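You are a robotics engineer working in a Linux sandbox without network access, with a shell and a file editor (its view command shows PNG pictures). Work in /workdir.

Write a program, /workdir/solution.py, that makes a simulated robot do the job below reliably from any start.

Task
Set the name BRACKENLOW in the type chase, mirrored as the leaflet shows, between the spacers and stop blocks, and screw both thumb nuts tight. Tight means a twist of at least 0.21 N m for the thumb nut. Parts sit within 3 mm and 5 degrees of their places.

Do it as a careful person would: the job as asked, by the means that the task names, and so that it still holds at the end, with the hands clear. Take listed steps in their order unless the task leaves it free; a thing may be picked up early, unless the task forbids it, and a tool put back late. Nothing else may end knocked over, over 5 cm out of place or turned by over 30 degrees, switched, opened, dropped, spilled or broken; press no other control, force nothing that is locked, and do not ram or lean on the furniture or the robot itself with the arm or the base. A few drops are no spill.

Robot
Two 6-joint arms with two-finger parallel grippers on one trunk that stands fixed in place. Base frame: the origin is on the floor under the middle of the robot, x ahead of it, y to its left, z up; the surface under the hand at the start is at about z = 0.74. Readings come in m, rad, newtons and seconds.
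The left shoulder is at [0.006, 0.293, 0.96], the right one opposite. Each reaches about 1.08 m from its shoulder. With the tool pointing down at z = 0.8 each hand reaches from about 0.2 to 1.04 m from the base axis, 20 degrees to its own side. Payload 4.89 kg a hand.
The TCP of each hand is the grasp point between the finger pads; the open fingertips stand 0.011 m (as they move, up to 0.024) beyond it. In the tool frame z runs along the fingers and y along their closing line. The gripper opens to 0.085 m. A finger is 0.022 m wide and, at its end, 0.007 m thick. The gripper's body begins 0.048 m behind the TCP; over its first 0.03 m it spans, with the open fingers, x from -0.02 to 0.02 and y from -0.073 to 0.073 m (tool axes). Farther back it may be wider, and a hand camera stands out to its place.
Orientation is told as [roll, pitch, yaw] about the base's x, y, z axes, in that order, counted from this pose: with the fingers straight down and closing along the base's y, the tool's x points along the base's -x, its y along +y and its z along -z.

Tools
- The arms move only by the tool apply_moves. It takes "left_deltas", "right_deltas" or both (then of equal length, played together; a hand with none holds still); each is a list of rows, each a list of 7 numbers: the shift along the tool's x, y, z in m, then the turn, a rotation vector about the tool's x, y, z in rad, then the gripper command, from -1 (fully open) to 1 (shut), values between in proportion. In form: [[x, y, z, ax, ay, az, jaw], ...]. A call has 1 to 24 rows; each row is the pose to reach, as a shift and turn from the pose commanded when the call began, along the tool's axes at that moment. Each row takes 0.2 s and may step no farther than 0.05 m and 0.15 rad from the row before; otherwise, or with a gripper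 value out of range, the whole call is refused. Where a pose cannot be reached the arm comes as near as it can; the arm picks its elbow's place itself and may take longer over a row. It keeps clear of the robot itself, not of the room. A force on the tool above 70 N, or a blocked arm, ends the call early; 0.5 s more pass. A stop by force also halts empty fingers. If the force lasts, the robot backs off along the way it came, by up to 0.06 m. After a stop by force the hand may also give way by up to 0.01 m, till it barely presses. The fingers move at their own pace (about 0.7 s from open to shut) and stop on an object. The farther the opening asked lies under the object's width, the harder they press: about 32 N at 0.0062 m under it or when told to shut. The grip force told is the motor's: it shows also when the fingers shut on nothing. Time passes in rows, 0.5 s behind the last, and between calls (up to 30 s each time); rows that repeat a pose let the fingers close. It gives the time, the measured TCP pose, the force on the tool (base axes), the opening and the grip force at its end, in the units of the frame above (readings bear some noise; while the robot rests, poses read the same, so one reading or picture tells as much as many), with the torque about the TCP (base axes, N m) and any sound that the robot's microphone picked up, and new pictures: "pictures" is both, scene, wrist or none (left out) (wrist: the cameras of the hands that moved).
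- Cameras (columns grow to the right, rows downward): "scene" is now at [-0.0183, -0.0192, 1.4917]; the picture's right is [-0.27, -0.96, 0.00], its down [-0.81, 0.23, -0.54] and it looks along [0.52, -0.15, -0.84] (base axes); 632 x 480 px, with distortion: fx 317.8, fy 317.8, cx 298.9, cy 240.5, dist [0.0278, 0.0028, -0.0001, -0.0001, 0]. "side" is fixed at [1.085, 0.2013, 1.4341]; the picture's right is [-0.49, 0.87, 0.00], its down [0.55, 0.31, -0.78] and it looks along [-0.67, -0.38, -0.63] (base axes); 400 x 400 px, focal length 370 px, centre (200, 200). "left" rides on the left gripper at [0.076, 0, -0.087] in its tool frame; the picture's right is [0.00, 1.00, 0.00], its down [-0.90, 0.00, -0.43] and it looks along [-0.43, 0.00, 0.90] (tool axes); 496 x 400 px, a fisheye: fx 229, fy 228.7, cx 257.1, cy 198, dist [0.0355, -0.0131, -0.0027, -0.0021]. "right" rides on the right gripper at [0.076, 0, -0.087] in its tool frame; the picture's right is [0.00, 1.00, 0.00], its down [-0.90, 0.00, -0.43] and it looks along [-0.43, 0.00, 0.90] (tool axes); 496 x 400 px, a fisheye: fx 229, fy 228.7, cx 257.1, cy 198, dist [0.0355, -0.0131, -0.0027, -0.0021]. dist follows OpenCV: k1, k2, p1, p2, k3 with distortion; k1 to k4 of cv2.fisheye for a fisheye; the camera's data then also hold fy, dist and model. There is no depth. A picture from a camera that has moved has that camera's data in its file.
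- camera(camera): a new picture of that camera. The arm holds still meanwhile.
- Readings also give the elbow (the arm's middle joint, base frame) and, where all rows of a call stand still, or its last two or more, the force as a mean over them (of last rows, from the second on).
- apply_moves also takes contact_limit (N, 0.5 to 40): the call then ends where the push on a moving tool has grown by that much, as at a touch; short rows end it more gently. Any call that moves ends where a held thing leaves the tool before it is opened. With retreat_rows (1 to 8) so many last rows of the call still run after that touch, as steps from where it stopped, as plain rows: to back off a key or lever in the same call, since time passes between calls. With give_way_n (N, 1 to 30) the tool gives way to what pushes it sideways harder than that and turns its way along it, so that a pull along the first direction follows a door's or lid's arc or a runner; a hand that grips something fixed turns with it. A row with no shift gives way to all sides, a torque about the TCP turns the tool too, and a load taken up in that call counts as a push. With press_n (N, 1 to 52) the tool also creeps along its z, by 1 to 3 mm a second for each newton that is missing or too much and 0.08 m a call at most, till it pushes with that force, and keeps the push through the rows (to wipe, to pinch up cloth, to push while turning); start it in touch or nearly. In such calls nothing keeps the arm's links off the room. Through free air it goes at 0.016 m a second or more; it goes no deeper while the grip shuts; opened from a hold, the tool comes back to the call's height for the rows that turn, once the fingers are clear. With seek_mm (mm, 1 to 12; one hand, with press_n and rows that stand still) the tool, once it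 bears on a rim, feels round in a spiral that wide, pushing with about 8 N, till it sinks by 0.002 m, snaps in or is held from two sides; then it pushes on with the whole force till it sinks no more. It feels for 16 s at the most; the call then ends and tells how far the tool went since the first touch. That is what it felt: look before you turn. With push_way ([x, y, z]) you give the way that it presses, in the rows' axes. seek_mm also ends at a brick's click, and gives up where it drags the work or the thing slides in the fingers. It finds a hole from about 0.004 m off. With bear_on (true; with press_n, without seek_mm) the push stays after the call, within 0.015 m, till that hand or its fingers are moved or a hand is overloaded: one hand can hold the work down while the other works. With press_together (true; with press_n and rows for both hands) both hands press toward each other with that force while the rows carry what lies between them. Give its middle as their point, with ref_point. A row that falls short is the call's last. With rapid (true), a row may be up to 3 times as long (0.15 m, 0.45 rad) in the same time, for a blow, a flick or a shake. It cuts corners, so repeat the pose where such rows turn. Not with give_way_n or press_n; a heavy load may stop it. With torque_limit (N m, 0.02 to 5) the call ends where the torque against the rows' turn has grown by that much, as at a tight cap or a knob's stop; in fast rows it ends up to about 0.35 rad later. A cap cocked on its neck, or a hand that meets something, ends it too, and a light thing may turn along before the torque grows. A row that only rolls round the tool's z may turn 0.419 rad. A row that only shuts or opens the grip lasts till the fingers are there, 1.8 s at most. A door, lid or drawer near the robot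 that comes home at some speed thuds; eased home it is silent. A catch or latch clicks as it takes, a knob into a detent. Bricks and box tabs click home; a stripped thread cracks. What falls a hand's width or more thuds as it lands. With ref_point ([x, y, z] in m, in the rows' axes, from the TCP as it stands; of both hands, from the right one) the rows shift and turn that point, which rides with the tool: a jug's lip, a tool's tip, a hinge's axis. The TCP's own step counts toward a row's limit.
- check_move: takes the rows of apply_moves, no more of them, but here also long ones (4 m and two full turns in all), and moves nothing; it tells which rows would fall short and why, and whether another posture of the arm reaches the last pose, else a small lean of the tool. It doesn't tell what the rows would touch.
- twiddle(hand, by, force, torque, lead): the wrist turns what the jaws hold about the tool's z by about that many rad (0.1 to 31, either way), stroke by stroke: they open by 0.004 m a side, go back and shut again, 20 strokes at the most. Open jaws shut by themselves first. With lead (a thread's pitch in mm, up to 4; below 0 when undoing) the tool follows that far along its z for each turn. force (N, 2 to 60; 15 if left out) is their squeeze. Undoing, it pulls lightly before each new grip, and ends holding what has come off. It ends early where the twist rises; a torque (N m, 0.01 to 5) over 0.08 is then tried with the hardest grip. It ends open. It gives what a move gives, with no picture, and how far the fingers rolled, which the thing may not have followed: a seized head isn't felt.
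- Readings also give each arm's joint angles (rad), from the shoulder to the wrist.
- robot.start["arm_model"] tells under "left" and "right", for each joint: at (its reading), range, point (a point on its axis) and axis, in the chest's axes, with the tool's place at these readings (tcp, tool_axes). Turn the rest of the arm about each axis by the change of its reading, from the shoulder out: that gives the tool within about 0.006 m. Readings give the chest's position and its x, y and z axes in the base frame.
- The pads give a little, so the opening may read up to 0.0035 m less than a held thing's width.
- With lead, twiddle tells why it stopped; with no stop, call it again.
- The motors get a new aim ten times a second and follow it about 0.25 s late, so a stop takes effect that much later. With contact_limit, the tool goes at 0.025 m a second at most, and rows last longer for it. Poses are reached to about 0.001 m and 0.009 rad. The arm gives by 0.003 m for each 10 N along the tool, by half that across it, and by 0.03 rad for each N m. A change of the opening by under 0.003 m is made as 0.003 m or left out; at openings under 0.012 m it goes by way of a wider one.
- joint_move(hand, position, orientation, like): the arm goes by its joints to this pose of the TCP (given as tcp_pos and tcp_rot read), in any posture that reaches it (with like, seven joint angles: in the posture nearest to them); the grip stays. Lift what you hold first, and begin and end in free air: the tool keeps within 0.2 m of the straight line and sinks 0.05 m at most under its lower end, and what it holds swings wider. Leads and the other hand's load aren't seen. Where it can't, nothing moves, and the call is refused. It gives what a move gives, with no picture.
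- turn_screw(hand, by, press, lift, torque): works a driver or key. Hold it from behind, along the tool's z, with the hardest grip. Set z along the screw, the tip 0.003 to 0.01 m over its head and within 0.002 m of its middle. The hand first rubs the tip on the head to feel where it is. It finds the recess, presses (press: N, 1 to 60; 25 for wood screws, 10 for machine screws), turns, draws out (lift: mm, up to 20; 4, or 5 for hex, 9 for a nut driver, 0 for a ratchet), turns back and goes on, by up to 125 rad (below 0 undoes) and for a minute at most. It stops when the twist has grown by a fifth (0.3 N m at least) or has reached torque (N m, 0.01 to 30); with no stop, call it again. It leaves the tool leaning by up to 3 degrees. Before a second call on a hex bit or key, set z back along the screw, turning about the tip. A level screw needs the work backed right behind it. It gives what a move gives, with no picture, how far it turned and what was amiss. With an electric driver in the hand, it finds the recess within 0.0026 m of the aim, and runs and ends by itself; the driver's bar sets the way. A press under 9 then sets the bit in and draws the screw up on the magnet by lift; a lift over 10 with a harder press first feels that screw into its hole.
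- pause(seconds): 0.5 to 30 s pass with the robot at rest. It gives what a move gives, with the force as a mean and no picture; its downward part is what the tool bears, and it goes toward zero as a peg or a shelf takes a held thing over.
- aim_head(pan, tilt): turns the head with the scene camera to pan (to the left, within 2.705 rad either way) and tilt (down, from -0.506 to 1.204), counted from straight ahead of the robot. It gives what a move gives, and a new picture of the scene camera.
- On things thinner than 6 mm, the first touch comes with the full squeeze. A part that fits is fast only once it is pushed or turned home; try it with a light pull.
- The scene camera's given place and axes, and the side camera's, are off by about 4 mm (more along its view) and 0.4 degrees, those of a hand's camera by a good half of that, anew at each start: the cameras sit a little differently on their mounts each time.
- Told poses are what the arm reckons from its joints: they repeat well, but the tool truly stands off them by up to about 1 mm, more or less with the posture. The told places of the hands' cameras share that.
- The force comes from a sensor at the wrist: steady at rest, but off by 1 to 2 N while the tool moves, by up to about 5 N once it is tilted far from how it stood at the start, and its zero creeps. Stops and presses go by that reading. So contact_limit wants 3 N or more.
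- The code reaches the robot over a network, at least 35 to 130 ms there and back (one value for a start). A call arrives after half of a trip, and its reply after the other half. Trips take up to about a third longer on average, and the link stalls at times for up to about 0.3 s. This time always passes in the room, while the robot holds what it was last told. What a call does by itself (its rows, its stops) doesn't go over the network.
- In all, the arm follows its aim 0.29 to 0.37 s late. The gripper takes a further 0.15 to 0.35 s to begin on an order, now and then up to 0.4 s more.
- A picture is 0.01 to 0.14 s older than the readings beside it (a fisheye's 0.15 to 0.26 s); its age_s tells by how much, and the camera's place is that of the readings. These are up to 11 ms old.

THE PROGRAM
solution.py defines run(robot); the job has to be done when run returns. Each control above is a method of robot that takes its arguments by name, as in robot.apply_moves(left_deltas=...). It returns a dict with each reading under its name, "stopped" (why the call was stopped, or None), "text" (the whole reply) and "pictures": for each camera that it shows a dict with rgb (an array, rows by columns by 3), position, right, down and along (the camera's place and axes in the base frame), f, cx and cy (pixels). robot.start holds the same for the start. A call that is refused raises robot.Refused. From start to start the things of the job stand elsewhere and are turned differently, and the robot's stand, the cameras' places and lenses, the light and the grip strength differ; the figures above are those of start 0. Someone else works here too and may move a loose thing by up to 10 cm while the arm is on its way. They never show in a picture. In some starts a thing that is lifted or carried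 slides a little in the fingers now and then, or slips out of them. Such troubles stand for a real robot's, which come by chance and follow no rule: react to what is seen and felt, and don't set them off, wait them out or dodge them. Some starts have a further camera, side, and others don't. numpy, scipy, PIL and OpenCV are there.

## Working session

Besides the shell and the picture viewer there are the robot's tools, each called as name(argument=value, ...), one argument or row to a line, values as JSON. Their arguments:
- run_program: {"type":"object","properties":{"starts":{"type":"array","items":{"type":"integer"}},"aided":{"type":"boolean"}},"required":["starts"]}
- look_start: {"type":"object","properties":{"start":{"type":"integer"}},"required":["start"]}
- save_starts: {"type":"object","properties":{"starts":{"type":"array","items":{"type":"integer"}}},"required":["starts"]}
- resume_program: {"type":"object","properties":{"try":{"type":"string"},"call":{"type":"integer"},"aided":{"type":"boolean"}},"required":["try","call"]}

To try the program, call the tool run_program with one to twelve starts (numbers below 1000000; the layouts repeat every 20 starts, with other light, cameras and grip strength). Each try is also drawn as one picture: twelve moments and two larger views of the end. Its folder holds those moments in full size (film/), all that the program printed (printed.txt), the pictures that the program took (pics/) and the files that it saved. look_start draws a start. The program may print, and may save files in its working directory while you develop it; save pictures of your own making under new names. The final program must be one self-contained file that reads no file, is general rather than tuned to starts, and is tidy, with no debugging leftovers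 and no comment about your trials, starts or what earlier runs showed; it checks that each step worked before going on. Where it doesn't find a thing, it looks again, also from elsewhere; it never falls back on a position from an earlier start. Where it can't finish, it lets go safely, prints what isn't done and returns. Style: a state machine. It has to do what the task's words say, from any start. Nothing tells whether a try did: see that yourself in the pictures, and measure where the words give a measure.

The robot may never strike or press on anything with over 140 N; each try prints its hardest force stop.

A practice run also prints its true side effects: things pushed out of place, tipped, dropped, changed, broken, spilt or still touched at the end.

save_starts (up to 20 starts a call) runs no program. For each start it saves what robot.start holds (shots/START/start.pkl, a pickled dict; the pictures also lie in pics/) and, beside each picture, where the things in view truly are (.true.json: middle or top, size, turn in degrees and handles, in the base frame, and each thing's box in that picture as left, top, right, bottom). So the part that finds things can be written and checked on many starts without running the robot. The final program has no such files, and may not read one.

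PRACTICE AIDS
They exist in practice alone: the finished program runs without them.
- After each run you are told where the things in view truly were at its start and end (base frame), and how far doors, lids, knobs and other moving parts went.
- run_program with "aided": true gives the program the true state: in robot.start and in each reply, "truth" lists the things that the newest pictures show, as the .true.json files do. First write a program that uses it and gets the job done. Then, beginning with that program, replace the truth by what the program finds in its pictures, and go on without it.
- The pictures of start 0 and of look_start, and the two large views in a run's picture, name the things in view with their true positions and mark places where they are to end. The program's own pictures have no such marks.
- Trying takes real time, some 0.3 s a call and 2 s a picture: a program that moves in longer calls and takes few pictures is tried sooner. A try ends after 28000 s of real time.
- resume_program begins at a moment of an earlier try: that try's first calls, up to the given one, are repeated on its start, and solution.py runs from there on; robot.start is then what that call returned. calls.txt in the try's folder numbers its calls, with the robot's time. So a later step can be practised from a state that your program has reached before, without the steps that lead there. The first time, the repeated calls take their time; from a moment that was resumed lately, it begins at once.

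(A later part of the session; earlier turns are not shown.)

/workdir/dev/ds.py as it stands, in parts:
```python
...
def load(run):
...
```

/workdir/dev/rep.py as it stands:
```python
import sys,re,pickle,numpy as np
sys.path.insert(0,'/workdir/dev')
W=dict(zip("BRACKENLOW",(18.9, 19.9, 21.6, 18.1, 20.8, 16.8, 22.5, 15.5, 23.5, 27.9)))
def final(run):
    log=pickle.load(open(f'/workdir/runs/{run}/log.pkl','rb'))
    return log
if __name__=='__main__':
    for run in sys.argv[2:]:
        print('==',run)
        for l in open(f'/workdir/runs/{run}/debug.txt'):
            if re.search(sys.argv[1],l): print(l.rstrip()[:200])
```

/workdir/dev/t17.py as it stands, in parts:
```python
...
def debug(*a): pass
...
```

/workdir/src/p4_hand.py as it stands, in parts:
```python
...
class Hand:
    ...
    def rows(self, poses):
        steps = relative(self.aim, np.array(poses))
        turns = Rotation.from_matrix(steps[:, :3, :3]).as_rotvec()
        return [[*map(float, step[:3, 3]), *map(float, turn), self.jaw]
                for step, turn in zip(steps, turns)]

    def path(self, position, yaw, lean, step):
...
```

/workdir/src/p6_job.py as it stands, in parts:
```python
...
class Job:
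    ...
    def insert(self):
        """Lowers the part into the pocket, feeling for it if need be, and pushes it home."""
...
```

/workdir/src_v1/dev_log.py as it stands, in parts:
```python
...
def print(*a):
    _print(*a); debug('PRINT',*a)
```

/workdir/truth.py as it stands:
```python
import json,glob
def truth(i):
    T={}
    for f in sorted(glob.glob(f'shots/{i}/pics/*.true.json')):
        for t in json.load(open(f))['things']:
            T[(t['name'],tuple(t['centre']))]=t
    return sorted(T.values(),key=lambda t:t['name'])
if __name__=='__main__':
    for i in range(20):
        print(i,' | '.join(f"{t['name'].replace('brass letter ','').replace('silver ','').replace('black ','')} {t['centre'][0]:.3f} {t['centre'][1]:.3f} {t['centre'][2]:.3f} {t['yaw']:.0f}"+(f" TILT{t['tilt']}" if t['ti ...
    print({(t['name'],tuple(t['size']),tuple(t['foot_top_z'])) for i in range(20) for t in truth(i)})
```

run_program(
  starts=[35,36,37,39,23,28,20,33],
)

```text
start 35: the program ran to its end; ended at 1256 s after 414 calls; force stops 0; side effects: none; picture: runs/017_start35/film.png
truly, at the start (base frame, m): type chase middle [0.445, -0.248, 0.765], turned -180.0 degrees; brass letter w middle [0.447, -0.032, 0.755], turned -152.0 degrees; brass letter o middle [0.584, -0.104, 0.755], turned 170.0 degrees; brass letter l middle [0.578, -0.037, 0.755], turned -160.0 degrees; brass letter n middle [0.353, -0.096, 0.755], turned -123.0 degrees; brass letter e middle [0.303, -0.137, 0.755], turned -177.0 degrees; brass letter k middle [0.643, -0.139, 0.755], turned -151.0 degrees; brass letter c middle [0.635, -0.04, 0.755], turned 157.0 degrees; brass letter a middle [0.257, -0.136, 0.755], turned -155.0 degrees; brass letter r middle [0.515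, -0.024, 0.755], turned 178.0 degrees; brass letter b middle [0.513, -0.095, 0.755], turned -163.0 degrees; silver spacer middle [0.472, -0.078, 0.753], turned -167.0 degrees; black stop block middle [0.508, -0.281, 0.755], turned 155.0 degrees; silver spacer middle [0.404, -0.083, 0.753], turned -169.0 degrees; black stop block middle [0.262, -0.238, 0.755], turned -164.0 degrees; thumb nut middle [0.637, -0.284, 0.75], turned 176.0 degrees
truly, at the end (base frame, m): type chase middle [0.445, -0.248, 0.765], turned 180.0 degrees; brass letter w middle [0.535, -0.195, 0.763], turned 180.0 degrees; brass letter o middle [0.509, -0.195, 0.763], turned 180.0 degrees; brass letter l middle [0.489, -0.194, 0.763], turned 180.0 degrees; brass letter n middle [0.47, -0.195, 0.763], turned 180.0 degrees; brass letter e middle [0.45, -0.195, 0.763], turned 180.0 degrees; brass letter k middle [0.432, -0.195, 0.763], turned 180.0 degrees; brass letter c middle [0.412, -0.195, 0.763], turned -180.0 degrees; brass letter a middle [0.392, -0.195, 0.763], turned -180.0 degrees; brass letter r middle [0.371, -0.195, 0.763], turned -180.0 degrees; brass letter b middle [0.351, -0.195, 0.763], turned -180.0 degrees; silver spacer middle [0.555, -0.195, 0.761], turned 180.0 degrees; black stop block middle [0.578, -0.194, 0.763], turned -180.0 degrees; silver spacer middle [0.335, -0.194, 0.761], turned 180.0 degrees; black stop block middle [0.312, -0.195, 0.763], turned -180.0 degrees; thumb nut middle [0.578, -0.195, 0.782], turned -144.0 degrees
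carry: the part has slipped out of the right hand
carry: the A has slid in the fingers
The name is set and locked.
cpu 50.8

start 36: the program ran to its end; ended at 966 s after 313 calls; force stops 0; side effects: none; picture: runs/017_start36/film.png
truly, at the start (base frame, m): type chase middle [0.445, -0.248, 0.765], turned -180.0 degrees; brass letter w middle [0.449, -0.065, 0.755], turned -164.0 degrees; brass letter o middle [0.57, -0.127, 0.755], turned -174.0 degrees; brass letter l middle [0.583, -0.04, 0.755], turned -164.0 degrees; brass letter n middle [0.4, -0.033, 0.755], turned -161.0 degrees; brass letter e middle [0.326, -0.087, 0.755], turned -97.0 degrees; brass letter k middle [0.62, -0.136, 0.755], turned 157.0 degrees; brass letter c middle [0.625, -0.049, 0.755], turned -166.0 degrees; brass letter a middle [0.249, -0.105, 0.755], turned -151.0 degrees; brass letter r middle [0.5, -0.028, 0.755], turned 178.0 degrees; brass letter b middle [0.544, -0.066, 0.755], turned 167.0 degrees; silver spacer middle [0.364, -0.102, 0.753], turned -180.0 degrees; black stop block middle [0.545, -0.261, 0.755], turned -150.0 degrees; silver spacer middle [0.467, -0.121, 0.753], turned 179.0 degrees; black stop block middle [0.269, -0.204, 0.755], turned -164.0 degrees; thumb nut middle [0.642, -0.263, 0.75], turned 31.0 degrees
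truly, at the end (base frame, m): type chase middle [0.445, -0.248, 0.765], turned -180.0 degrees; brass letter w middle [0.536, -0.194, 0.763], turned 180.0 degrees; brass letter o middle [0.509, -0.195, 0.763], turned -180.0 degrees; brass letter l middle [0.49, -0.195, 0.763], turned 180.0 degrees; brass letter n middle [0.471, -0.195, 0.763], turned 180.0 degrees; brass letter e middle [0.451, -0.195, 0.763], turned 180.0 degrees; brass letter k middle [0.432, -0.195, 0.763], turned 180.0 degrees; brass letter c middle [0.412, -0.194, 0.763], turned 180.0 degrees; brass letter a middle [0.392, -0.195, 0.763], turned 180.0 degrees; brass letter r middle [0.371, -0.194, 0.763], turned 180.0 degrees; brass letter b middle [0.351, -0.195, 0.763], turned 180.0 degrees; silver spacer middle [0.334, -0.194, 0.761], turned 179.0 degrees; black stop block middle [0.578, -0.195, 0.763], turned -180.0 degrees; silver spacer middle [0.556, -0.195, 0.761], turned 180.0 degrees; black stop block middle [0.312, -0.194, 0.763], turned -179.0 degrees; thumb nut middle [0.578, -0.195, 0.782], turned 63.0 degrees
The name is set and locked.
cpu 16.8

start 37: the program ran to its end; ended at 971 s after 326 calls; force stops 0; side effects: none; picture: runs/017_start37/film.png
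truly, at the start (base frame, m): type chase middle [0.448, -0.246, 0.765], turned -180.0 degrees; brass letter w middle [0.364, -0.116, 0.755], turned 180.0 degrees; brass letter o middle [0.579, -0.075, 0.755], turned 177.0 degrees; brass letter l middle [0.612, -0.021, 0.755], turned 109.0 degrees; brass letter n middle [0.359, -0.063, 0.755], turned -162.0 degrees; brass letter e middle [0.247, -0.126, 0.755], turned -162.0 degrees; brass letter k middle [0.585, -0.123, 0.755], turned 177.0 degrees; brass letter c middle [0.636, -0.065, 0.755], turned -170.0 degrees; brass letter a middle [0.406, -0.03, 0.755], turned -173.0 degrees; brass letter r middle [0.485, -0.055, 0.755], turned 171.0 degrees; brass letter b middle [0.504, -0.132, 0.755], turned -173.0 degrees; silver spacer middle [0.463, -0.121, 0.753], turned 172.0 degrees; black stop block middle [0.641, -0.223, 0.755], turned -164.0 degrees; silver spacer middle [0.426, -0.104, 0.753], turned -167.0 degrees; black stop block middle [0.268, -0.224, 0.755], turned 136.0 degrees; thumb nut middle [0.642, -0.276, 0.75], turned -161.0 degrees
truly, at the end (base frame, m): type chase middle [0.448, -0.246, 0.765], turned -180.0 degrees; brass letter w middle [0.539, -0.193, 0.763], turned -180.0 degrees; brass letter o middle [0.514, -0.193, 0.763], turned -180.0 degrees; brass letter l middle [0.494, -0.193, 0.763], turned 180.0 degrees; brass letter n middle [0.474, -0.193, 0.763], turned 180.0 degrees; brass letter e middle [0.454, -0.193, 0.763], turned -180.0 degrees; brass letter k middle [0.435, -0.193, 0.763], turned 180.0 degrees; brass letter c middle [0.416, -0.193, 0.763], turned 180.0 degrees; brass letter a middle [0.396, -0.193, 0.763], turned -180.0 degrees; brass letter r middle [0.375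, -0.193, 0.763], turned -180.0 degrees; brass letter b middle [0.355, -0.193, 0.763], turned -180.0 degrees; silver spacer middle [0.559, -0.193, 0.761], turned -180.0 degrees; black stop block middle [0.581, -0.193, 0.763], turned -180.0 degrees; silver spacer middle [0.339, -0.193, 0.761], turned 180.0 degrees; black stop block middle [0.315, -0.193, 0.763], turned 180.0 degrees; thumb nut middle [0.581, -0.193, 0.782], turned -116.0 degrees
The name is set and locked.
cpu 17.8

start 39: the program ran to its end; ended at 1120 s after 384 calls; force stops 0; side effects: none; picture: runs/017_start39/film.png
truly, at the start (base frame, m): type chase middle [0.439, -0.246, 0.765], turned -178.0 degrees; brass letter w middle [0.376, -0.106, 0.755], turned 178.0 degrees; brass letter o middle [0.485, -0.066, 0.755], turned 179.0 degrees; brass letter l middle [0.597, -0.047, 0.755], turned 23.0 degrees; brass letter n middle [0.434, -0.052, 0.755], turned 43.0 degrees; brass letter e middle [0.378, -0.036, 0.755], turned 179.0 degrees; brass letter k middle [0.633, -0.112, 0.755], turned 156.0 degrees; brass letter c middle [0.643, -0.055, 0.755], turned -33.0 degrees; brass letter a middle [0.304, -0.034, 0.755], turned 97.0 degrees; brass letter r middle [0.493, -0.023, 0.755], turned -168.0 degrees; brass letter b middle [0.557, -0.115, 0.755], turned -110.0 degrees; silver spacer middle [0.489, -0.127, 0.753], turned 169.0 degrees; black stop block middle [0.584, -0.24, 0.755], turned 172.0 degrees; silver spacer middle [0.436, -0.123, 0.753], turned -172.0 degrees; black stop block middle [0.299, -0.286, 0.755], turned 178.0 degrees; thumb nut middle [0.643, -0.187, 0.75], turned 178.0 degrees
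truly, at the end (base frame, m): type chase middle [0.439, -0.246, 0.765], turned -178.0 degrees; brass letter w middle [0.528, -0.191, 0.763], turned -178.0 degrees; brass letter o middle [0.503, -0.191, 0.763], turned -179.0 degrees; brass letter l middle [0.483, -0.192, 0.763], turned -178.0 degrees; brass letter n middle [0.463, -0.193, 0.763], turned -178.0 degrees; brass letter e middle [0.444, -0.193, 0.763], turned -178.0 degrees; brass letter k middle [0.425, -0.194, 0.763], turned -178.0 degrees; brass letter c middle [0.404, -0.194, 0.763], turned -178.0 degrees; brass letter a middle [0.385, -0.195, 0.763], turned -178.0 degrees; brass letter r middle [0.364, -0.196, 0.763], turned -178.0 degrees; brass letter b middle [0.344, -0.196, 0.763], turned -178.0 degrees; silver spacer middle [0.548, -0.19, 0.761], turned -178.0 degrees; black stop block middle [0.571, -0.189, 0.763], turned -178.0 degrees; silver spacer middle [0.326, -0.198, 0.761], turned -178.0 degrees; black stop block middle [0.304, -0.198, 0.763], turned -178.0 degrees; thumb nut middle [0.57, -0.189, 0.782], turned -162.0 degrees
pick: the fingers did not close on the block
The name is set and locked.
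cpu 36.3

start 23: the program ran to its end; ended at 1146 s after 457 calls; force stops 0; side effects: none; picture: runs/017_start23/film.png
truly, at the start (base frame, m): type chase middle [0.441, -0.338, 0.765], turned 179.0 degrees; brass letter w middle [0.361, -0.206, 0.755], turned -144.0 degrees; brass letter o middle [0.578, -0.19, 0.755], turned -155.0 degrees; brass letter l middle [0.577, -0.143, 0.755], turned -176.0 degrees; brass letter n middle [0.362, -0.131, 0.755], turned 171.0 degrees; brass letter e middle [0.315, -0.19, 0.755], turned -177.0 degrees; brass letter k middle [0.635, -0.266, 0.755], turned -154.0 degrees; brass letter c middle [0.62, -0.145, 0.755], turned -178.0 degrees; brass letter a middle [0.264, -0.187, 0.755], turned 170.0 degrees; brass letter r middle [0.526, -0.131, 0.755], turned -38.0 degrees; brass letter b middle [0.535, -0.224, 0.755], turned -176.0 degrees; silver spacer middle [0.494, -0.196, 0.753], turned 98.0 degrees; black stop block middle [0.512, -0.345, 0.755], turned -150.0 degrees; silver spacer middle [0.45, -0.205, 0.753], turned -166.0 degrees; black stop block middle [0.393, -0.33, 0.755], turned 150.0 degrees; thumb nut middle [0.652, -0.34, 0.75], turned 131.0 degrees
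truly, at the end (base frame, m): type chase middle [0.441, -0.338, 0.765], turned 179.0 degrees; brass letter w middle [0.533, -0.286, 0.763], turned 178.0 degrees; brass letter o middle [0.507, -0.287, 0.763], turned 178.0 degrees; brass letter l middle [0.487, -0.286, 0.763], turned 179.0 degrees; brass letter n middle [0.468, -0.286, 0.763], turned 179.0 degrees; brass letter e middle [0.448, -0.285, 0.763], turned 179.0 degrees; brass letter k middle [0.43, -0.285, 0.763], turned 179.0 degrees; brass letter c middle [0.409, -0.284, 0.763], turned 178.0 degrees; brass letter a middle [0.389, -0.283, 0.763], turned 178.0 degrees; brass letter r middle [0.368, -0.283, 0.763], turned 178.0 degrees; brass letter b middle [0.348, -0.283, 0.763], turned 179.0 degrees; silver spacer middle [0.553, -0.287, 0.761], turned -2.0 degrees; black stop block middle [0.575, -0.288, 0.763], turned 178.0 degrees; silver spacer middle [0.331, -0.283, 0.761], turned 180.0 degrees; black stop block middle [0.309, -0.282, 0.763], turned 179.0 degrees; thumb nut middle [0.575, -0.288, 0.782], turned 180.0 degrees
pick: the part has slipped out of the right hand
pick: the part has slipped out of the right hand
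choose: the left hand's move ended early: the arm fell short
choose: the left hand's move ended early: the arm fell short
choose: the left hand's move ended early: the arm fell short
pick: the fingers did not close on the nut
survey: the left hand's move ended early: the arm fell short
survey: the left hand's move ended early: the arm fell short
survey: the left hand's move ended early: the arm fell short
survey: the left hand's move ended early: the arm fell short
survey: the left hand's move ended early: the arm fell short
survey: the left hand's move ended early: the arm fell short
survey: the left hand's move ended early: the arm fell short
survey: the left hand's move ended early: the arm fell short
survey: the left hand's move ended early: the arm fell short
finish: the left hand's move ended early: the arm fell short
Not in place: nut
cpu 39.9

start 28: the program ran to its end; ended at 1439 s after 497 calls; force stops 0; side effects: none; picture: runs/017_start28/film.png
truly, at the start (base frame, m): type chase middle [0.445, -0.348, 0.765], turned -180.0 degrees; brass letter w middle [0.444, -0.163, 0.755], turned 160.0 degrees; brass letter o middle [0.575, -0.228, 0.755], turned 165.0 degrees; brass letter l middle [0.557, -0.145, 0.755], turned -169.0 degrees; brass letter n middle [0.353, -0.142, 0.755], turned 152.0 degrees; brass letter e middle [0.291, -0.18, 0.755], turned 160.0 degrees; brass letter k middle [0.643, -0.204, 0.755], turned -153.0 degrees; brass letter c middle [0.631, -0.133, 0.755], turned 170.0 degrees; brass letter a middle [0.255, -0.266, 0.755], turned 93.0 degrees; brass letter r middle [0.502, -0.136, 0.755], turned 172.0 degrees; brass letter b middle [0.51, -0.195, 0.755], turned 161.0 degrees; silver spacer middle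 [0.379, -0.197, 0.753], turned 169.0 degrees; black stop block middle [0.573, -0.343, 0.755], turned -165.0 degrees; silver spacer middle [0.336, -0.228, 0.753], turned -164.0 degrees; black stop block middle [0.337, -0.371, 0.755], turned -147.0 degrees; thumb nut middle [0.634, -0.323, 0.75], turned 172.0 degrees
truly, at the end (base frame, m): type chase middle [0.445, -0.348, 0.765], turned 180.0 degrees; brass letter w middle [0.537, -0.295, 0.763], turned 180.0 degrees; brass letter o middle [0.511, -0.294, 0.763], turned 180.0 degrees; brass letter l middle [0.491, -0.294, 0.763], turned 180.0 degrees; brass letter n middle [0.472, -0.295, 0.763], turned 180.0 degrees; brass letter e middle [0.452, -0.294, 0.763], turned 180.0 degrees; brass letter k middle [0.432, -0.295, 0.763], turned -180.0 degrees; brass letter c middle [0.413, -0.295, 0.763], turned -180.0 degrees; brass letter a middle [0.393, -0.295, 0.763], turned -180.0 degrees; brass letter r middle [0.372, -0.294, 0.763], turned -180.0 degrees; brass letter b middle [0.351, -0.294, 0.763], turned 180.0 degrees; silver spacer middle [0.557, -0.295, 0.761], turned 180.0 degrees; black stop block middle [0.579, -0.295, 0.763], turned 0.0 degrees; silver spacer middle [0.334, -0.294, 0.761], turned 179.0 degrees; black stop block middle [0.312, -0.295, 0.763], turned 0.0 degrees; thumb nut middle [0.578, -0.295, 0.782], turned -138.0 degrees
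set_aside: the free spot is taken
check_seat: the K does not sit in its place
choose: the left hand's move ended early: the arm fell short
The name is set and locked.
cpu 68.4

start 20: the program ran to its end; ended at 1360 s after 473 calls; force stops 0; side effects: none; picture: runs/017_start20/film.png
truly, at the start (base frame, m): type chase middle [0.445, -0.237, 0.765], turned 178.0 degrees; brass letter w middle [0.426, -0.037, 0.755], turned 154.0 degrees; brass letter o middle [0.576, -0.088, 0.755], turned 174.0 degrees; brass letter l middle [0.552, -0.031, 0.755], turned -164.0 degrees; brass letter n middle [0.38, -0.037, 0.755], turned -180.0 degrees; brass letter e middle [0.374, -0.095, 0.755], turned 160.0 degrees; brass letter k middle [0.64, -0.188, 0.755], turned -153.0 degrees; brass letter c middle [0.645, -0.039, 0.755], turned 157.0 degrees; brass letter a middle [0.3, -0.039, 0.755], turned 158.0 degrees; brass letter r middle [0.493, -0.045, 0.755], turned 14.0 degrees; brass letter b middle [0.52, -0.115, 0.755], turned -179.0 degrees; silver spacer middle [0.485, -0.122, 0.753], turned -2.0 degrees; black stop block middle [0.514, -0.287, 0.755], turned 173.0 degrees; silver spacer middle [0.43, -0.091, 0.753], turned 55.0 degrees; black stop block middle [0.351, -0.249, 0.755], turned -162.0 degrees; thumb nut middle [0.64, -0.276, 0.75], turned 161.0 degrees
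truly, at the end (base frame, m): type chase middle [0.445, -0.237, 0.765], turned 178.0 degrees; brass letter w middle [0.537, -0.186, 0.763], turned 178.0 degrees; brass letter o middle [0.511, -0.186, 0.763], turned 178.0 degrees; brass letter l middle [0.492, -0.185, 0.763], turned 178.0 degrees; brass letter n middle [0.473, -0.185, 0.763], turned 178.0 degrees; brass letter e middle [0.453, -0.184, 0.763], turned 178.0 degrees; brass letter k middle [0.434, -0.184, 0.763], turned 178.0 degrees; brass letter c middle [0.414, -0.183, 0.763], turned 178.0 degrees; brass letter a middle [0.393, -0.182, 0.763], turned 178.0 degrees; brass letter r middle [0.373, -0.181, 0.763], turned 178.0 degrees; brass letter b middle [0.353, -0.18, 0.763], turned 178.0 degrees; silver spacer middle [0.558, -0.187, 0.761], turned -2.0 degrees; black stop block middle [0.58, -0.188, 0.763], turned 178.0 degrees; silver spacer middle [0.336, -0.18, 0.761], turned -2.0 degrees; black stop block middle [0.313, -0.179, 0.763], turned 178.0 degrees; thumb nut middle [0.579, -0.188, 0.782], turned -163.0 degrees
pick: the part has slipped out of the right hand
pick: the part has slipped out of the right hand
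carry: the part has slipped out of the right hand
The name is set and locked.
cpu 54.7

start 33: the program ran to its end; ended at 964 s after 313 calls; force stops 0; side effects: none; picture: runs/017_start33/film.png
truly, at the start (base frame, m): type chase middle [0.453, -0.249, 0.765], turned 180.0 degrees; brass letter w middle [0.379, -0.108, 0.755], turned -174.0 degrees; brass letter o middle [0.571, -0.115, 0.755], turned 137.0 degrees; brass letter l middle [0.627, -0.086, 0.755], turned 148.0 degrees; brass letter n middle [0.433, -0.041, 0.755], turned -157.0 degrees; brass letter e middle [0.305, -0.094, 0.755], turned -160.0 degrees; brass letter k middle [0.643, -0.159, 0.755], turned -45.0 degrees; brass letter c middle [0.631, -0.027, 0.755], turned 168.0 degrees; brass letter a middle [0.364, -0.042, 0.755], turned 176.0 degrees; brass letter r middle [0.49, -0.061, 0.755], turned -175.0 degrees; brass letter b middle [0.504, -0.104, 0.755], turned 169.0 degrees; silver spacer middle [0.453, -0.101, 0.753], turned -175.0 degrees; black stop block middle [0.562, -0.263, 0.755], turned 176.0 degrees; silver spacer middle [0.419, -0.098, 0.753], turned 173.0 degrees; black stop block middle [0.408, -0.254, 0.755], turned 152.0 degrees; thumb nut middle [0.646, -0.265, 0.75], turned 177.0 degrees
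truly, at the end (base frame, m): type chase middle [0.453, -0.249, 0.765], turned 180.0 degrees; brass letter w middle [0.543, -0.196, 0.763], turned 180.0 degrees; brass letter o middle [0.517, -0.196, 0.763], turned 180.0 degrees; brass letter l middle [0.498, -0.195, 0.763], turned 180.0 degrees; brass letter n middle [0.478, -0.196, 0.763], turned 180.0 degrees; brass letter e middle [0.459, -0.195, 0.763], turned 180.0 degrees; brass letter k middle [0.44, -0.196, 0.763], turned 180.0 degrees; brass letter c middle [0.42, -0.196, 0.763], turned 180.0 degrees; brass letter a middle [0.4, -0.195, 0.763], turned 180.0 degrees; brass letter r middle [0.379, -0.196, 0.763], turned 180.0 degrees; brass letter b middle [0.359, -0.195, 0.763], turned 180.0 degrees; silver spacer middle [0.563, -0.196, 0.761], turned 180.0 degrees; black stop block middle [0.586, -0.196, 0.763], turned 180.0 degrees; silver spacer middle [0.342, -0.195, 0.761], turned -180.0 degrees; black stop block middle [0.32, -0.196, 0.763], turned 179.0 degrees; thumb nut middle [0.586, -0.196, 0.782], turned -145.0 degrees
The name is set and locked.
cpu 21.7
```

```bash
cd /workdir; python dev/rep.py 'PRINT|calibrated|found|hunt' 017_start23 | cut -c1-260 | tail -32; python - <<'E'
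import pickle,numpy as np,re
log=pickle.load(open('/workdir/runs/017_start23/log.pkl','rb'))
idx=[int(re.match(r'#(\d+)',l)[1]) for l in open('/workdir/runs/017_start23/debug.txt') if 'fell short' in l]
for i in idx[:5]:
    for j in (i-1,i):
        r=log[j]['reply']; k=log[j]['kw']; rows=k.get('left_deltas')
        print(j,r['left_tcp_pos'],r['left_tcp_rot'],r['left_joint angles'],len(rows) if rows else None,np.round(rows[-1],3).tolist() if rows else None,r['stopped'])
    print([l for l in r['text'].split('\n') if not re.match(r'(left_|right_|chest|head|clock)',l)])
E
```

```text
== 017_start23
#14 found [('N', [0.36, -0.132]), ('nut', [0.652, -0.341]), ('W', [0.359, -0.208]), ('O', [0.576, -0.191]), ('K', [0.634, -0.266]), ('A', [0.263, -0.189]), ('R', [0.526, -0.131]), ('B', [0.534, -0.225
#26 calibrated right 0.1175 0.7432 [2.4 1.1 -1.5 | -2 -1 -2]
#26 found [('nut', [0.652, -0.339]), ('N', [0.361, -0.131]), ('W', [0.36, -0.206]), ('A', [0.264, -0.187]), ('K', [0.634, -0.264]), ('O', [0.577, -0.189]), ('R', [0.526, -0.13]), ('E', [0.314, -0.19])
#217 PRINT pick: the part has slipped out of the right hand
#228 found [('nut', [0.652, -0.339]), ('B', [0.535, -0.223]), ('nut', [0.25, -0.377]), ('spacer', [0.449, -0.204])] strays [[0.5225, -0.1301, 0.02], [0.5435, -0.4946, 0.02], [0.5675, -0.4946, 0.02], [
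#236 hunt [0.5279, -0.1319, 0.0896] R 0.5998 [522.8 -129.9 11.7 | -0 0 -538]
#298 PRINT pick: the part has slipped out of the right hand
#309 found [('nut', [0.25, -0.377])] strays [[0.653, -0.3386, 0.02], [0.5435, -0.4946, 0.02], [0.5675, -0.4946, 0.02], [0.7205, -0.3191, 0.02], [0.5225, -0.4946, 0.02], [0.7025, -0.4691, 0.02], [0.728
#317 hunt [0.6513, -0.3387, 0.0841] nut 0.6191 [651.9 -338.5 7.5 | 0 -0 1374]
#354 PRINT choose: the left hand's move ended early: the arm fell short
#367 found [('nut', [0.25, -0.377])] strays [[0.545, -0.4946, 0.02], [0.5675, -0.4946, 0.02], [0.524, -0.4946, 0.02], [0.719, -0.3191, 0.02], [0.7025, -0.4691, 0.02], [0.7265, -0.3956, 0.02], [0.7415,
#375 PRINT choose: the left hand's move ended early: the arm fell short
#388 found [('nut', [0.25, -0.377])] strays [[0.53, -0.4946, 0.02], [0.7415, -0.0836, 0.02], [0.5525, -0.4946, 0.02], [0.7205, -0.3176, 0.02], [0.7415, -0.4406, 0.02], [0.509, -0.4946, 0.02], [0.695, 
#396 PRINT choose: the left hand's move ended early: the arm fell short
#409 found [('nut', [0.25, -0.377])] strays [[0.542, -0.4946, 0.02], [0.566, -0.4946, 0.02], [0.7415, -0.1106, 0.02], [0.7175, -0.3191, 0.02], [0.521, -0.4946, 0.02], [0.722, -0.3896, 0.02], [0.7235, 
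#430 calibrated left 0.0970 0.7427 [1.5 0.9 -1.9 | -5 -2 -3]
#437 PRINT pick: the fingers did not close on the nut
#440 PRINT survey: the left hand's move ended early: the arm fell short
#442 PRINT survey: the left hand's move ended early: the arm fell short
#444 PRINT survey: the left hand's move ended early: the arm fell short
#446 PRINT survey: the left hand's move ended early: the arm fell short
#448 PRINT survey: the left hand's move ended early: the arm fell short
#450 PRINT survey: the left hand's move ended early: the arm fell short
#452 PRINT survey: the left hand's move ended early: the arm fell short
#454 PRINT survey: the left hand's move ended early: the arm fell short
#456 PRINT survey: the left hand's move ended early: the arm fell short
#457 PRINT finish: the left hand's move ended early: the arm fell short
#457 PRINT Not in place: nut
#457 PRINT cpu 39.9000
353 [0.5009, 0.3995, 1.1405] [0.0, 0.002, 0.002] [-0.262, -0.169, 0.0, 1.73, 1.56, 1.571, -0.262] None None None
354 [0.4482, -0.2478, 1.1404] [0.004, -0.002, -0.863] [0.871, 0.728, 0.0, 0.572, 1.302, 1.574, 0.007] 20 [0.054, -0.665, 0.0, 0.0, 0.0, 0.887, -1.0] None
['left hand out of reach, approached as far as the arm can: row 20 (row 20: the arm would meet the other arm; short by 0.018 m and 0.017 rad)', "left joints allow a turn about the tool's z of: [2.967, -2.967]"]
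374 [0.4995, 0.4001, 1.1392] [0.002, 0.004, -0.001] [-0.262, -0.169, 0.0, 1.733, 1.56, 1.574, -0.264] None None None
375 [0.4478, -0.2469, 1.1393] [-0.007, 0.007, -0.859] [0.867, 0.73, 0.0, 0.569, 1.293, 1.564, 0.009] 20 [0.054, -0.665, 0.0, 0.0, 0.0, 0.887, -1.0] None
['left hand out of reach, approached as far as the arm can: row 20 (row 20: the arm would meet the other arm; short by 0.018 m and 0.017 rad)', "left joints allow a turn about the tool's z of: [2.967, -2.967]"]
395 [0.5013, 0.3998, 1.1395] [-0.002, -0.007, -0.001] [-0.264, -0.171, 0.0, 1.737, 1.571, 1.567, -0.267] None None None
396 [0.4467, -0.2475, 1.14] [0.005, -0.002, -0.864] [0.873, 0.724, 0.0, 0.579, 1.306, 1.576, 0.009] 20 [0.054, -0.665, 0.0, 0.0, 0.0, 0.887, -1.0] None
['left hand out of reach, approached as far as the arm can: row 20 (row 20: the arm would meet the other arm; short by 0.018 m and 0.017 rad)', "left joints allow a turn about the tool's z of: [2.967, -2.967]"]
439 [0.25, -0.3768, 0.846] [0.005, -0.003, -1.175] [1.175, 0.918, 0.0, 0.99, 1.911, 1.576, 0.0] 6 [-0.0, 0.0, -0.075, 0.0, 0.0, -0.0, 0.012] None
440 [0.2495, -0.3763, 1.0833] [0.005, -0.003, -1.175] [1.175, 0.876, 0.0, 0.456, 1.335, 1.576, 0.0] 18 [0.0, -0.0, -0.257, 0.0, 0.0, -0.0, 0.012] None
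['left hand out of reach, approached as far as the arm can: row 17 (row 17: the arm would meet the other arm; short by 0.005 m and 0.0 rad)', "left joints allow a turn about the tool's z of: [2.967, -2.967]"]
441 [0.2496, -0.3764, 1.0831] [0.005, -0.002, -1.175] [1.175, 0.876, 0.0, 0.456, 1.333, 1.576, 0.0] 1 [0.0, 0.0, 0.0, -0.0, 0.0, 0.0, -0.082] None
442 [0.2496, -0.3764, 1.0832] [0.005, -0.002, -1.175] [1.175, 0.876, 0.0, 0.456, 1.333, 1.576, 0.0] 2 [-0.0, 0.0, -0.019, 0.005, 0.0, -0.0, -0.082] None
['left hand out of reach, approached as far as the arm can: row 1 (row 1: the arm would meet the other arm; short by 0.01 m and 0.0 rad)', "left joints allow a turn about the tool's z of: [2.967, -2.967]"]
```

View /workdir/runs/017_start23/film.png

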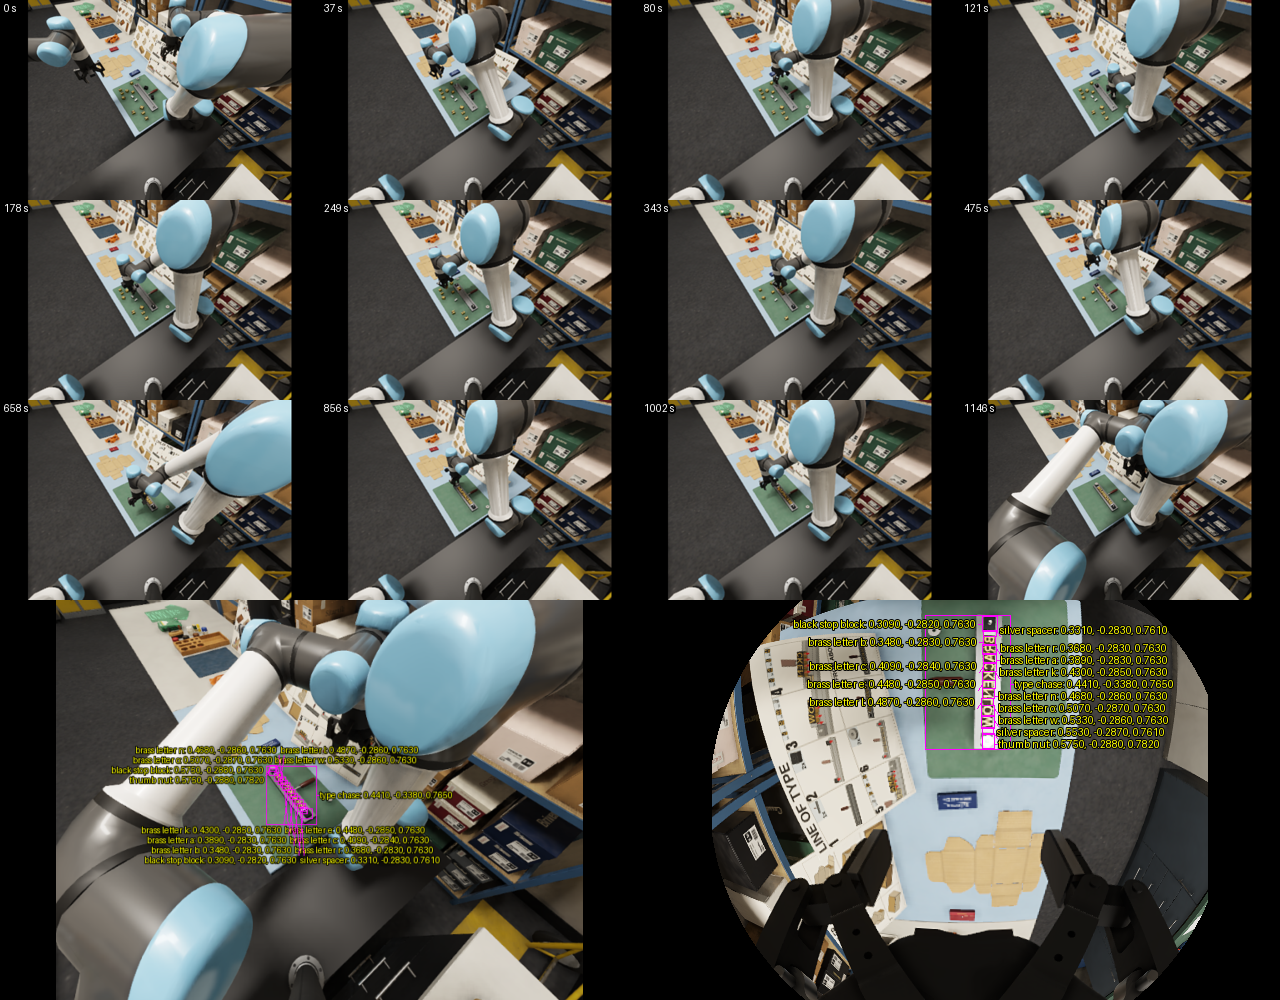

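```bash
cd /workdir; grep -n -i -A6 'def park\|def take_over\|REST_PLACES =' src_v1/p6_job.py | head -40; python - <<'E'
import pickle,numpy as np,re,sys
sys.path.insert(0,'.')
from truth import truth
for i in range(20):
    s=pickle.load(open(f'shots/{i}/start.pkl','rb'))
    print(i,s['right_tcp_pos'],s['left_tcp_pos'],end=' | ' if i%2==0 else '\n')
for run,side in (('017_start23','left'),('017_start39','right')):
    log=pickle.load(open(f'/workdir/runs/{run}/log.pkl','rb'))
    i=[int(re.match(r'#(\d+)',l)[1]) for l in open(f'/workdir/runs/{run}/debug.txt') if 'did not close' in l][0]
    for j in range(i-6,i+1):
        r=log[j]['reply']; print(j,r['clock'],r[side+'_tcp_pos'],r[side+'_tcp_rot'][2],r[side+'_ft_force'],r[side+'_grip_width'],r[side+'_grip_force'],r['stopped'])
E
grep -B3 -A8 'did not close' runs/017_start39/debug.txt | cut -c1-250;  grep -B3 'did not close' runs/017_start23/debug.txt | cut -c1-250
```

```text
8:REST_PLACES = {"right": (0.55, -0.33, 0.46), "left": (0.5, 0.33, 0.36)}
9-THREAD_LEAD, THREAD_TOP, NUT_TORQUE = 1.25, 40 * MM, 0.3
10-MOST_TROUBLES = 6
11-
12-
13-class Job:
14-    """The state machine: each state is a method that returns the next one."""
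--
74:    def park(self, hand):
75-        place = REST_PLACES[hand.side]
76-        hand.rise(max(SURVEY_HEIGHT, min(place[2], 0.36)))
77-        hand.go(place, 0.0, 0.0)
78-
79:    def take_over(self, hand):
80-        """Brings a hand over the mat once the other one is out of the way."""
81-        if hand is not self.hand:
82-            self.park(self.hand)
83-            self.hand = hand
84-            middle = hand.within_reach(self.mat.mean(0))
85-            hand.go([*middle, max(hand.aim[2, 3], 0.25)], hand.heading(middle), 0.0)
0 [0.4713, -0.3792, 0.9879] [0.6462, 0.027, 1.0112] | 1 [0.6434, -0.4636, 1.0615] [0.6434, 0.0669, 1.009]
2 [0.6207, -0.4486, 1.0226] [0.5546, 0.081, 1.0278] | 3 [0.4077, -0.4962, 1.0262] [0.5583, -0.0485, 1.0795]
4 [0.5046, -0.4839, 1.0881] [0.5605, -0.002, 1.0668] | 5 [0.4972, -0.4959, 1.0507] [0.559, 0.0363, 1.0672]
6 [0.5678, -0.5112, 1.0579] [0.5585, 0.0427, 1.0306] | 7 [0.4451, -0.3403, 0.9825] [0.6205, 0.1212, 0.9964]
8 [0.4872, -0.4816, 0.9947] [0.5593, 0.0327, 1.0384] | 9 [0.5301, -0.3746, 1.081] [0.6561, 0.0892, 1.0141]
10 [0.4735, -0.4414, 1.0352] [0.6211, 0.0848, 1.0248] | 11 [0.5637, -0.3978, 0.9995] [0.5572, 0.0613, 1.0397]
12 [0.5032, -0.4615, 0.9946] [0.5548, 0.0778, 1.0669] | 13 [0.505, -0.3834, 1.0526] [0.5602, 0.0064, 1.0444]
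14 [0.5827, -0.4571, 1.087] [0.5522, 0.0961, 1.0109] | 15 [0.5621, -0.545, 0.9909] [0.5559, 0.0735, 1.038]
16 [0.5148, -0.4232, 1.0401] [0.5962, 0.1077, 1.0222] | 17 [0.5446, -0.4644, 1.0459] [0.5568, 0.0626, 1.0659]
18 [0.5394, -0.4187, 1.0764] [0.5551, 0.0759, 1.0439] | 19 [0.5639, -0.5116, 1.048] [0.553, 0.0889, 1.0886]
431 1109.8 [0.2703, -0.4146, 0.8321] -1.175 [0.5, 0.8, -0.3] 0.0847 0.1 None
432 1111.0 [0.25, -0.3761, 0.8322] -1.175 [0.6, 1.0, 0.1] 0.0847 0.2 None
433 1112.6 [0.2499, -0.3762, 0.8323] -1.175 [0.8, 0.9, 0.4] 0.0376 0.1 None
434 1115.2 [0.25, -0.3762, 0.7875] -1.175 [0.1, 0.3, -0.5] 0.0376 0.0 None
435 1117.3 [0.2501, -0.3768, 0.7705] -1.175 [0.4, 0.6, 0.6] 0.0376 0.1 None
436 1118.9 [0.2501, -0.3768, 0.7705] -1.175 [0.6, 0.4, 0.2] 0.0 23.6 None
437 1120.4 [0.2502, -0.3768, 0.7705] -1.175 [0.7, 0.5, 0.6] 0.038 0.1 None
27 74.1 [0.5913, -0.1862, 0.8325] 1.426 [-0.4, 0.2, 0.4] 0.0852 0.1 None
28 75.3 [0.5832, -0.2401, 0.833] 1.402 [0.2, 0.3, 0.3] 0.0852 0.1 None
29 76.9 [0.5831, -0.2401, 0.833] 1.402 [0.5, 0.2, 0.4] 0.0424 0.1 None
30 79.2 [0.5836, -0.2399, 0.7968] 1.402 [0.1, 0.1, 0.6] 0.0424 0.0 None
31 81.4 [0.5836, -0.2399, 0.7779] 1.402 [-0.4, 0.1, 0.8] 0.0424 0.1 None
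32 83.4 [0.5836, -0.2399, 0.778] 1.402 [-0.2, 0.0, 1.0] 0.0 35.3 None
33 84.9 [0.5836, -0.2399, 0.778] 1.402 [0.1, 0.2, 0.9] 0.042 0.1 None
#26 found [('nut', [0.643, -0.187]), ('N', [0.434, -0.052]), ('nut', [0.247, -0.218]), ('K', [0.632, -0.112]), ('W', [0.376, -0.106]), ('A', [0.304, -0.034]), ('B', [0.556, -0.115]), ('block', [0.299, -0.287]), ('O', [0.485, -0.066]), ('C', [0.643, -
#27 look block 0.4700 [-0.0 0.8 0.0 | 0 0 -26]
#32 grip 0.0000 0.0320 [-0.2, 0.0, 1.0] [-0.0003, -0.0001, -0.0001] False 0.0000 0.0000 2.7027
#33 PRINT pick: the fingers did not close on the block
#44 still nut 0.7131 [-0.3 0.5 0.0 | 0 0 0]
#44 still N 0.8784 [-0.2 -0.2 0.0 | 0 0 19]
#44 still nut 0.7557 [-0.5 0.5 0.0 | 0 0 0]
#44 still K 0.9541 [0.1 0.1 0.0 | 0 0 11]
#44 still W 0.9695 [0.1 0.0 0.0 | 0 0 6]
#44 still A 0.9092 [0.0 0.2 0.0 | 0 0 -35]
#44 still B 0.9612 [0.1 0.1 0.0 | 0 0 18]
#44 still block 0.6180 [-0.0 -0.0 0.0 | 0 0 -25]
#430 calibrated left 0.0970 0.7427 [1.5 0.9 -1.9 | -5 -2 -3]
#431 look nut 0.7731 [0.9 -0.2 0.0 | 0 0 0]
#436 grip 0.0000 0.0280 [0.6, 0.4, 0.2] [-0.0003, -0.0001, -0.0002] True 0.0000 0.0000 0.0000
#437 PRINT pick: the fingers did not close on the nut
```

```bash
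cd /workdir; python dev/rep.py 'PRINT|hunt|aside|seat K|before|stopped at|pushed' 017_start28 | cut -c1-200 | head -60
```

```text
== 017_start28
#38 PRINT set_aside: the free spot is taken
#44 aside [0.4043, -0.1262, 0.0352] 1.1912 0.0000 [0.0005, -0.0003, -0.0002] [-0.7, -0.2, 1.1] [404.7 -126.6 12.0 | 0 0 2758]
#80 hunt [0.4047, -0.1266, 0.012] W 0.1169 [372.3 -144.4 22.7 | -365 -327 1346]
#92 hunt [0.4237, -0.2208, 0.02] W 0.6148 [411.1 -224.8 11.6 | 0 0 2744]
#102 stopped at 0.0299 [-0.4, -0.6, 1.0] [0.1, -0.04, 0.01]
#104 stopped at 0.0178 [0.0, -0.3, 0.4] [0.05, -0.02, 0.01]
#123 stopped at 0.0301 [-0.4, -0.3, 0.4] [0.06, -0.05, -0.01]
#125 stopped at 0.0177 [0.2, -0.4, -0.1] [0.05, 0.0, 0.0]
#142 before block 0.6936 [-0.9 -0.2 0.0 | 0 0 2]
#146 pushed -0.0004 [-1.5, -0.5, -0.6]
#157 before spacer 0.6677 [-0.5 -0.2 0.0 | 0 0 -19]
#161 pushed -0.0001 [-0.6, 0.8, -1.1]
#172 before W 0.9544 [-0.2 0.5 0.0 | 0 0 -11]
#176 pushed 0.0005 [0.3, -2.1, -1.1]
#187 before O 0.9574 [0.9 -0.4 0.0 | 0 0 -5]
#191 pushed -0.0000 [-0.7, -0.6, -0.2]
#202 before L 0.9116 [-0.1 -0.4 0.0 | 0 0 0]
#206 pushed 0.0010 [-0.2, 0.2, -1.3]
#207 pushed -0.0003 [-0.7, -0.1, -0.9]
#218 before N 0.9278 [0.2 -0.0 0.0 | 0 0 -16]
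#222 pushed 0.0010 [0.0, -0.6, -0.6]
#223 pushed -0.0004 [-0.4, -0.5, 0.2]
#234 before E 0.9363 [-0.1 -0.4 0.0 | 0 0 22]
#237 stopped at 0.0163 [0.0, -0.6, -1.4] [0.04, -0.02, 0.01]
#240 pushed 0.0065 [0.1, -0.9, -0.5]
#241 pushed 0.0061 [-1.7, -3.0, 1.2]
#242 pushed 0.0052 [-0.5, -2.9, 0.0]
#245 seat K 0.9765 [4.7 -0.4 0.0 | 0 0 27]
#245 PRINT check_seat: the K does not sit in its place
#264 hunt [0.4864, -0.2121, 0.0899] K 0.0765 [495.1 -191.4 21.6 | 60 388 -295]
#272 hunt [0.4715, -0.2937, 0.0] K 0.3378 [430.8 -294.4 24.8 | -689 -454 -1462]
#280 hunt [0.5247, -0.2938, 0.0] K 0.2737 [492.6 -294.8 41.7 | -1163 -1238 -1163]
#288 hunt [0.4183, -0.2936, 0.0] K 0.6420 [426.7 -293.8 19.9 | -0 0 -3107]
#300 aside [0.4347, -0.2157, 0.0366] 0.9640 -0.0000 [-0.0004, -0.0002, 0.0001] [0.4, -0.2, 0.4] [434.0 -216.3 11.7 | 0 0 -2173]
#310 hunt [0.434, -0.2163, 0.0117] K 0.6201 [434.3 -216.0 11.7 | -0 -0 -2176]
#321 before E 0.9477 [0.2 -0.5 0.0 | 0 0 9]
#325 pushed 0.0002 [0.2, -0.3, -1.7]
#328 seat K 0.9767 [-0.5 0.3 0.0 | 0 0 14]
#336 before K 0.9248 [0.3 0.3 0.0 | 0 0 6]
#340 pushed 0.0001 [0.1, -0.2, -0.8]
#355 before C 0.9469 [-0.4 0.3 0.0 | 0 0 -1]
#359 pushed -0.0000 [-0.3, 0.0, -0.3]
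#374 before A 0.9603 [0.6 0.2 0.0 | 0 0 23]
#378 pushed 0.0011 [0.3, -0.3, -0.8]
#379 pushed -0.0009 [-0.6, -0.3, -0.6]
#390 before R 0.9509 [0.3 -0.1 0.0 | 0 0 2]
#394 pushed 0.0002 [0.2, -0.6, -0.9]
#405 before B 0.9076 [-0.1 -0.4 0.0 | 0 0 1]
#414 seat K 0.9639 [-1.4 0.3 0.0 | 0 0 13]
#441 PRINT choose: the left hand's move ended early: the arm fell short
#457 seat K 0.9711 [-1.2 0.6 0.0 | 0 0 7]
#493 seat K 0.9690 [-1.5 -0.2 0.0 | 0 0 6]
#497 PRINT The name is set and locked.
#497 PRINT cpu 68.4000
```

```bash
cd /workdir; grep -E '^#(22[89]|23[0-9]|24[0-5]) ' runs/017_start28/debug.txt | cut -c1-200; python - <<'E'
import pickle,numpy as np,re,sys
log=pickle.load(open(f'/workdir/runs/017_start28/log.pkl','rb'))
for j in range(234,245):
    r=log[j]['reply']; k=log[j]['kw']; print(j,r['right_tcp_pos'],r['right_tcp_rot'],r['right_ft_force'],r['right_wrist_torque'],r['right_grip_width'],len(k['right_deltas']),{a:b for a,b in k.items() if a!='right_deltas'},(r['stopped'] or '')[:150])
E
cat runs/01[57]*/debug.txt | grep -E "stopped at|seek" | awk '{print $2,$3,$4}' | head -80 | tr '\n' ';'
```

```text
#232 grip 0.0254 0.0250 [0.0, -0.2, 0.1] [0.0, -0.0003, -0.0001] True 0.0000 0.0000 0.1236
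#234 chase 0.6964 [0.0 0.2 0.0 | 0 0 2]
#234 before E 0.9363 [-0.1 -0.4 0.0 | 0 0 22]
#234 held 0.7497 [0.4 0.0 -0.0 | -0 -0 -0]
#237 stopped at 0.0163 [0.0, -0.6, -1.4] [0.04, -0.02, 0.01]
#238 seek 0.0076 [-21.5 0.3 19.3 | -9 3 -3136]
#239 down [0.8, -5.3, 0.0] [-21.5 0.3 20.2 | -9 -0 -3136]
#240 pushed 0.0065 [0.1, -0.9, -0.5]
#241 pushed 0.0061 [-1.7, -3.0, 1.2]
#242 pushed 0.0052 [-0.5, -2.9, 0.0]
#245 chase 0.5417 [-0.0 -0.0 0.0 | 0 0 0]
#245 seat K 0.9765 [4.7 -0.4 0.0 | 0 0 27]
#245 PRINT check_seat: the K does not sit in its place
234 [0.4823, -0.2944, 0.8329] [0.004, 0.002, -0.007] [0.0, -0.2, -1.1] [0.02, -0.02, 0.01] 0.0254 13 {'pictures': 'wrist'} 
235 [0.4274, -0.2938, 0.8332] [0.004, 0.002, -0.007] [0.6, 0.1, -1.4] [-0.01, 0.09, 0.0] 0.0254 3 {} 
236 [0.4277, -0.2937, 0.8159] [0.004, 0.002, -0.007] [-0.2, -0.3, -0.9] [0.06, -0.03, 0.0] 0.0254 5 {'contact_limit': 4} 
237 [0.4279, -0.294, 0.7959] [0.004, 0.002, -0.007] [0.0, -0.6, -1.4] [0.04, -0.02, 0.01] 0.0254 19 {'contact_limit': 4} stopped in row 16 (right hand): the force on the tool changed by as much as was asked; the commanded pose now lies on the row's line, as far along as 
238 [0.4222, -0.2939, 0.7872] [0.002, 0.004, 0.005] [-0.3, -2.7, 1.8] [0.07, -0.01, -0.02] 0.0254 3 {'press_n': 6, 'seek_mm': 2} 
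239 [0.4223, -0.2939, 0.7872] [-0.003, 0.002, 0.021] [0.8, -5.3, 0.0] [-0.04, -0.13, -0.07] 0.0254 1 {'contact_limit': 4} 
240 [0.4238, -0.294, 0.7873] [-0.001, 0.004, 0.023] [0.1, -0.9, -0.5] [0.05, -0.05, -0.01] 0.0254 14 {'contact_limit': 4} stopped in row 5 (right hand): the force on the tool changed by as much as was asked; the commanded pose now lies on the row's line, as far along as t
241 [0.4242, -0.294, 0.7874] [-0.005, 0.003, 0.025] [-1.7, -3.0, 1.2] [0.01, 0.0, -0.02] 0.0254 11 {'contact_limit': 4} stopped in row 3 (right hand): the force on the tool changed by as much as was asked; the commanded pose now lies on the row's line, as far along as t
242 [0.4252, -0.2941, 0.7874] [0.0, 0.009, 0.022] [-0.5, -2.9, 0.0] [0.03, -0.01, -0.03] 0.0254 11 {'contact_limit': 4} stopped in row 5 (right hand): the force on the tool changed by as much as was asked; the commanded pose now lies on the row's line, as far along as t
243 [0.4246, -0.2927, 0.7873] [0.007, 0.004, 0.031] [-0.3, -0.5, 0.0] [0.08, -0.07, 0.0] 0.0331 1 {} 
244 [0.4242, -0.2933, 0.8336] [0.007, 0.004, 0.031] [0.2, -0.6, -0.8] [0.09, 0.03, 0.0] 0.0331 4 {} 
stopped at 0.0164;seek 0.0075 [134.4;stopped at 0.0301;seek 0.0394 [-132.5;stopped at 0.0178;seek 0.0078 [-132.3;stopped at 0.0176;seek 0.0080 [132.5;stopped at 0.0298;seek 0.0177 [-132.1;stopped at 0.0179;seek 0.0079 [-132.2;stopped at 0.0177;seek 0.0075 [132.2;stopped at 0.0301;seek 0.0079 [-132.5;seek 0.0391 [-133.8;stopped at 0.0177;seek 0.0078 [-132.5;stopped at 0.0302;seek 0.0081 [132.3;stopped at 0.0176;seek 0.0078 [-132.6;stopped at 0.0299;seek 0.0178 [133.1;stopped at 0.0178;seek 0.0079 [133.0;stopped at 0.0301;seek 0.0177 [-133.0;stopped at 0.0177;seek 0.0078 [-132.5;stopped at 0.0163;seek 0.0076 [-21.5;seek 0.0395 [-132.6;stopped at 0.0296;seek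 0.0080 [-132.0;seek 0.0394 [-133.4;stopped at 0.0299;seek 0.0182 [133.6;stopped at 0.0179;seek 0.0079 [133.2;stopped at 0.0300;seek 0.0080 [-132.1;seek 0.0393 [132.6;stopped at 0.0299;seek 0.0179 [132.5;stopped at 0.0179;seek 0.0079 [132.2;stopped at 0.0177;seek 0.0076 [-132.3;seek 0.0394 [132.4;stopped at 0.0298;seek 0.0173 [-132.2;
```

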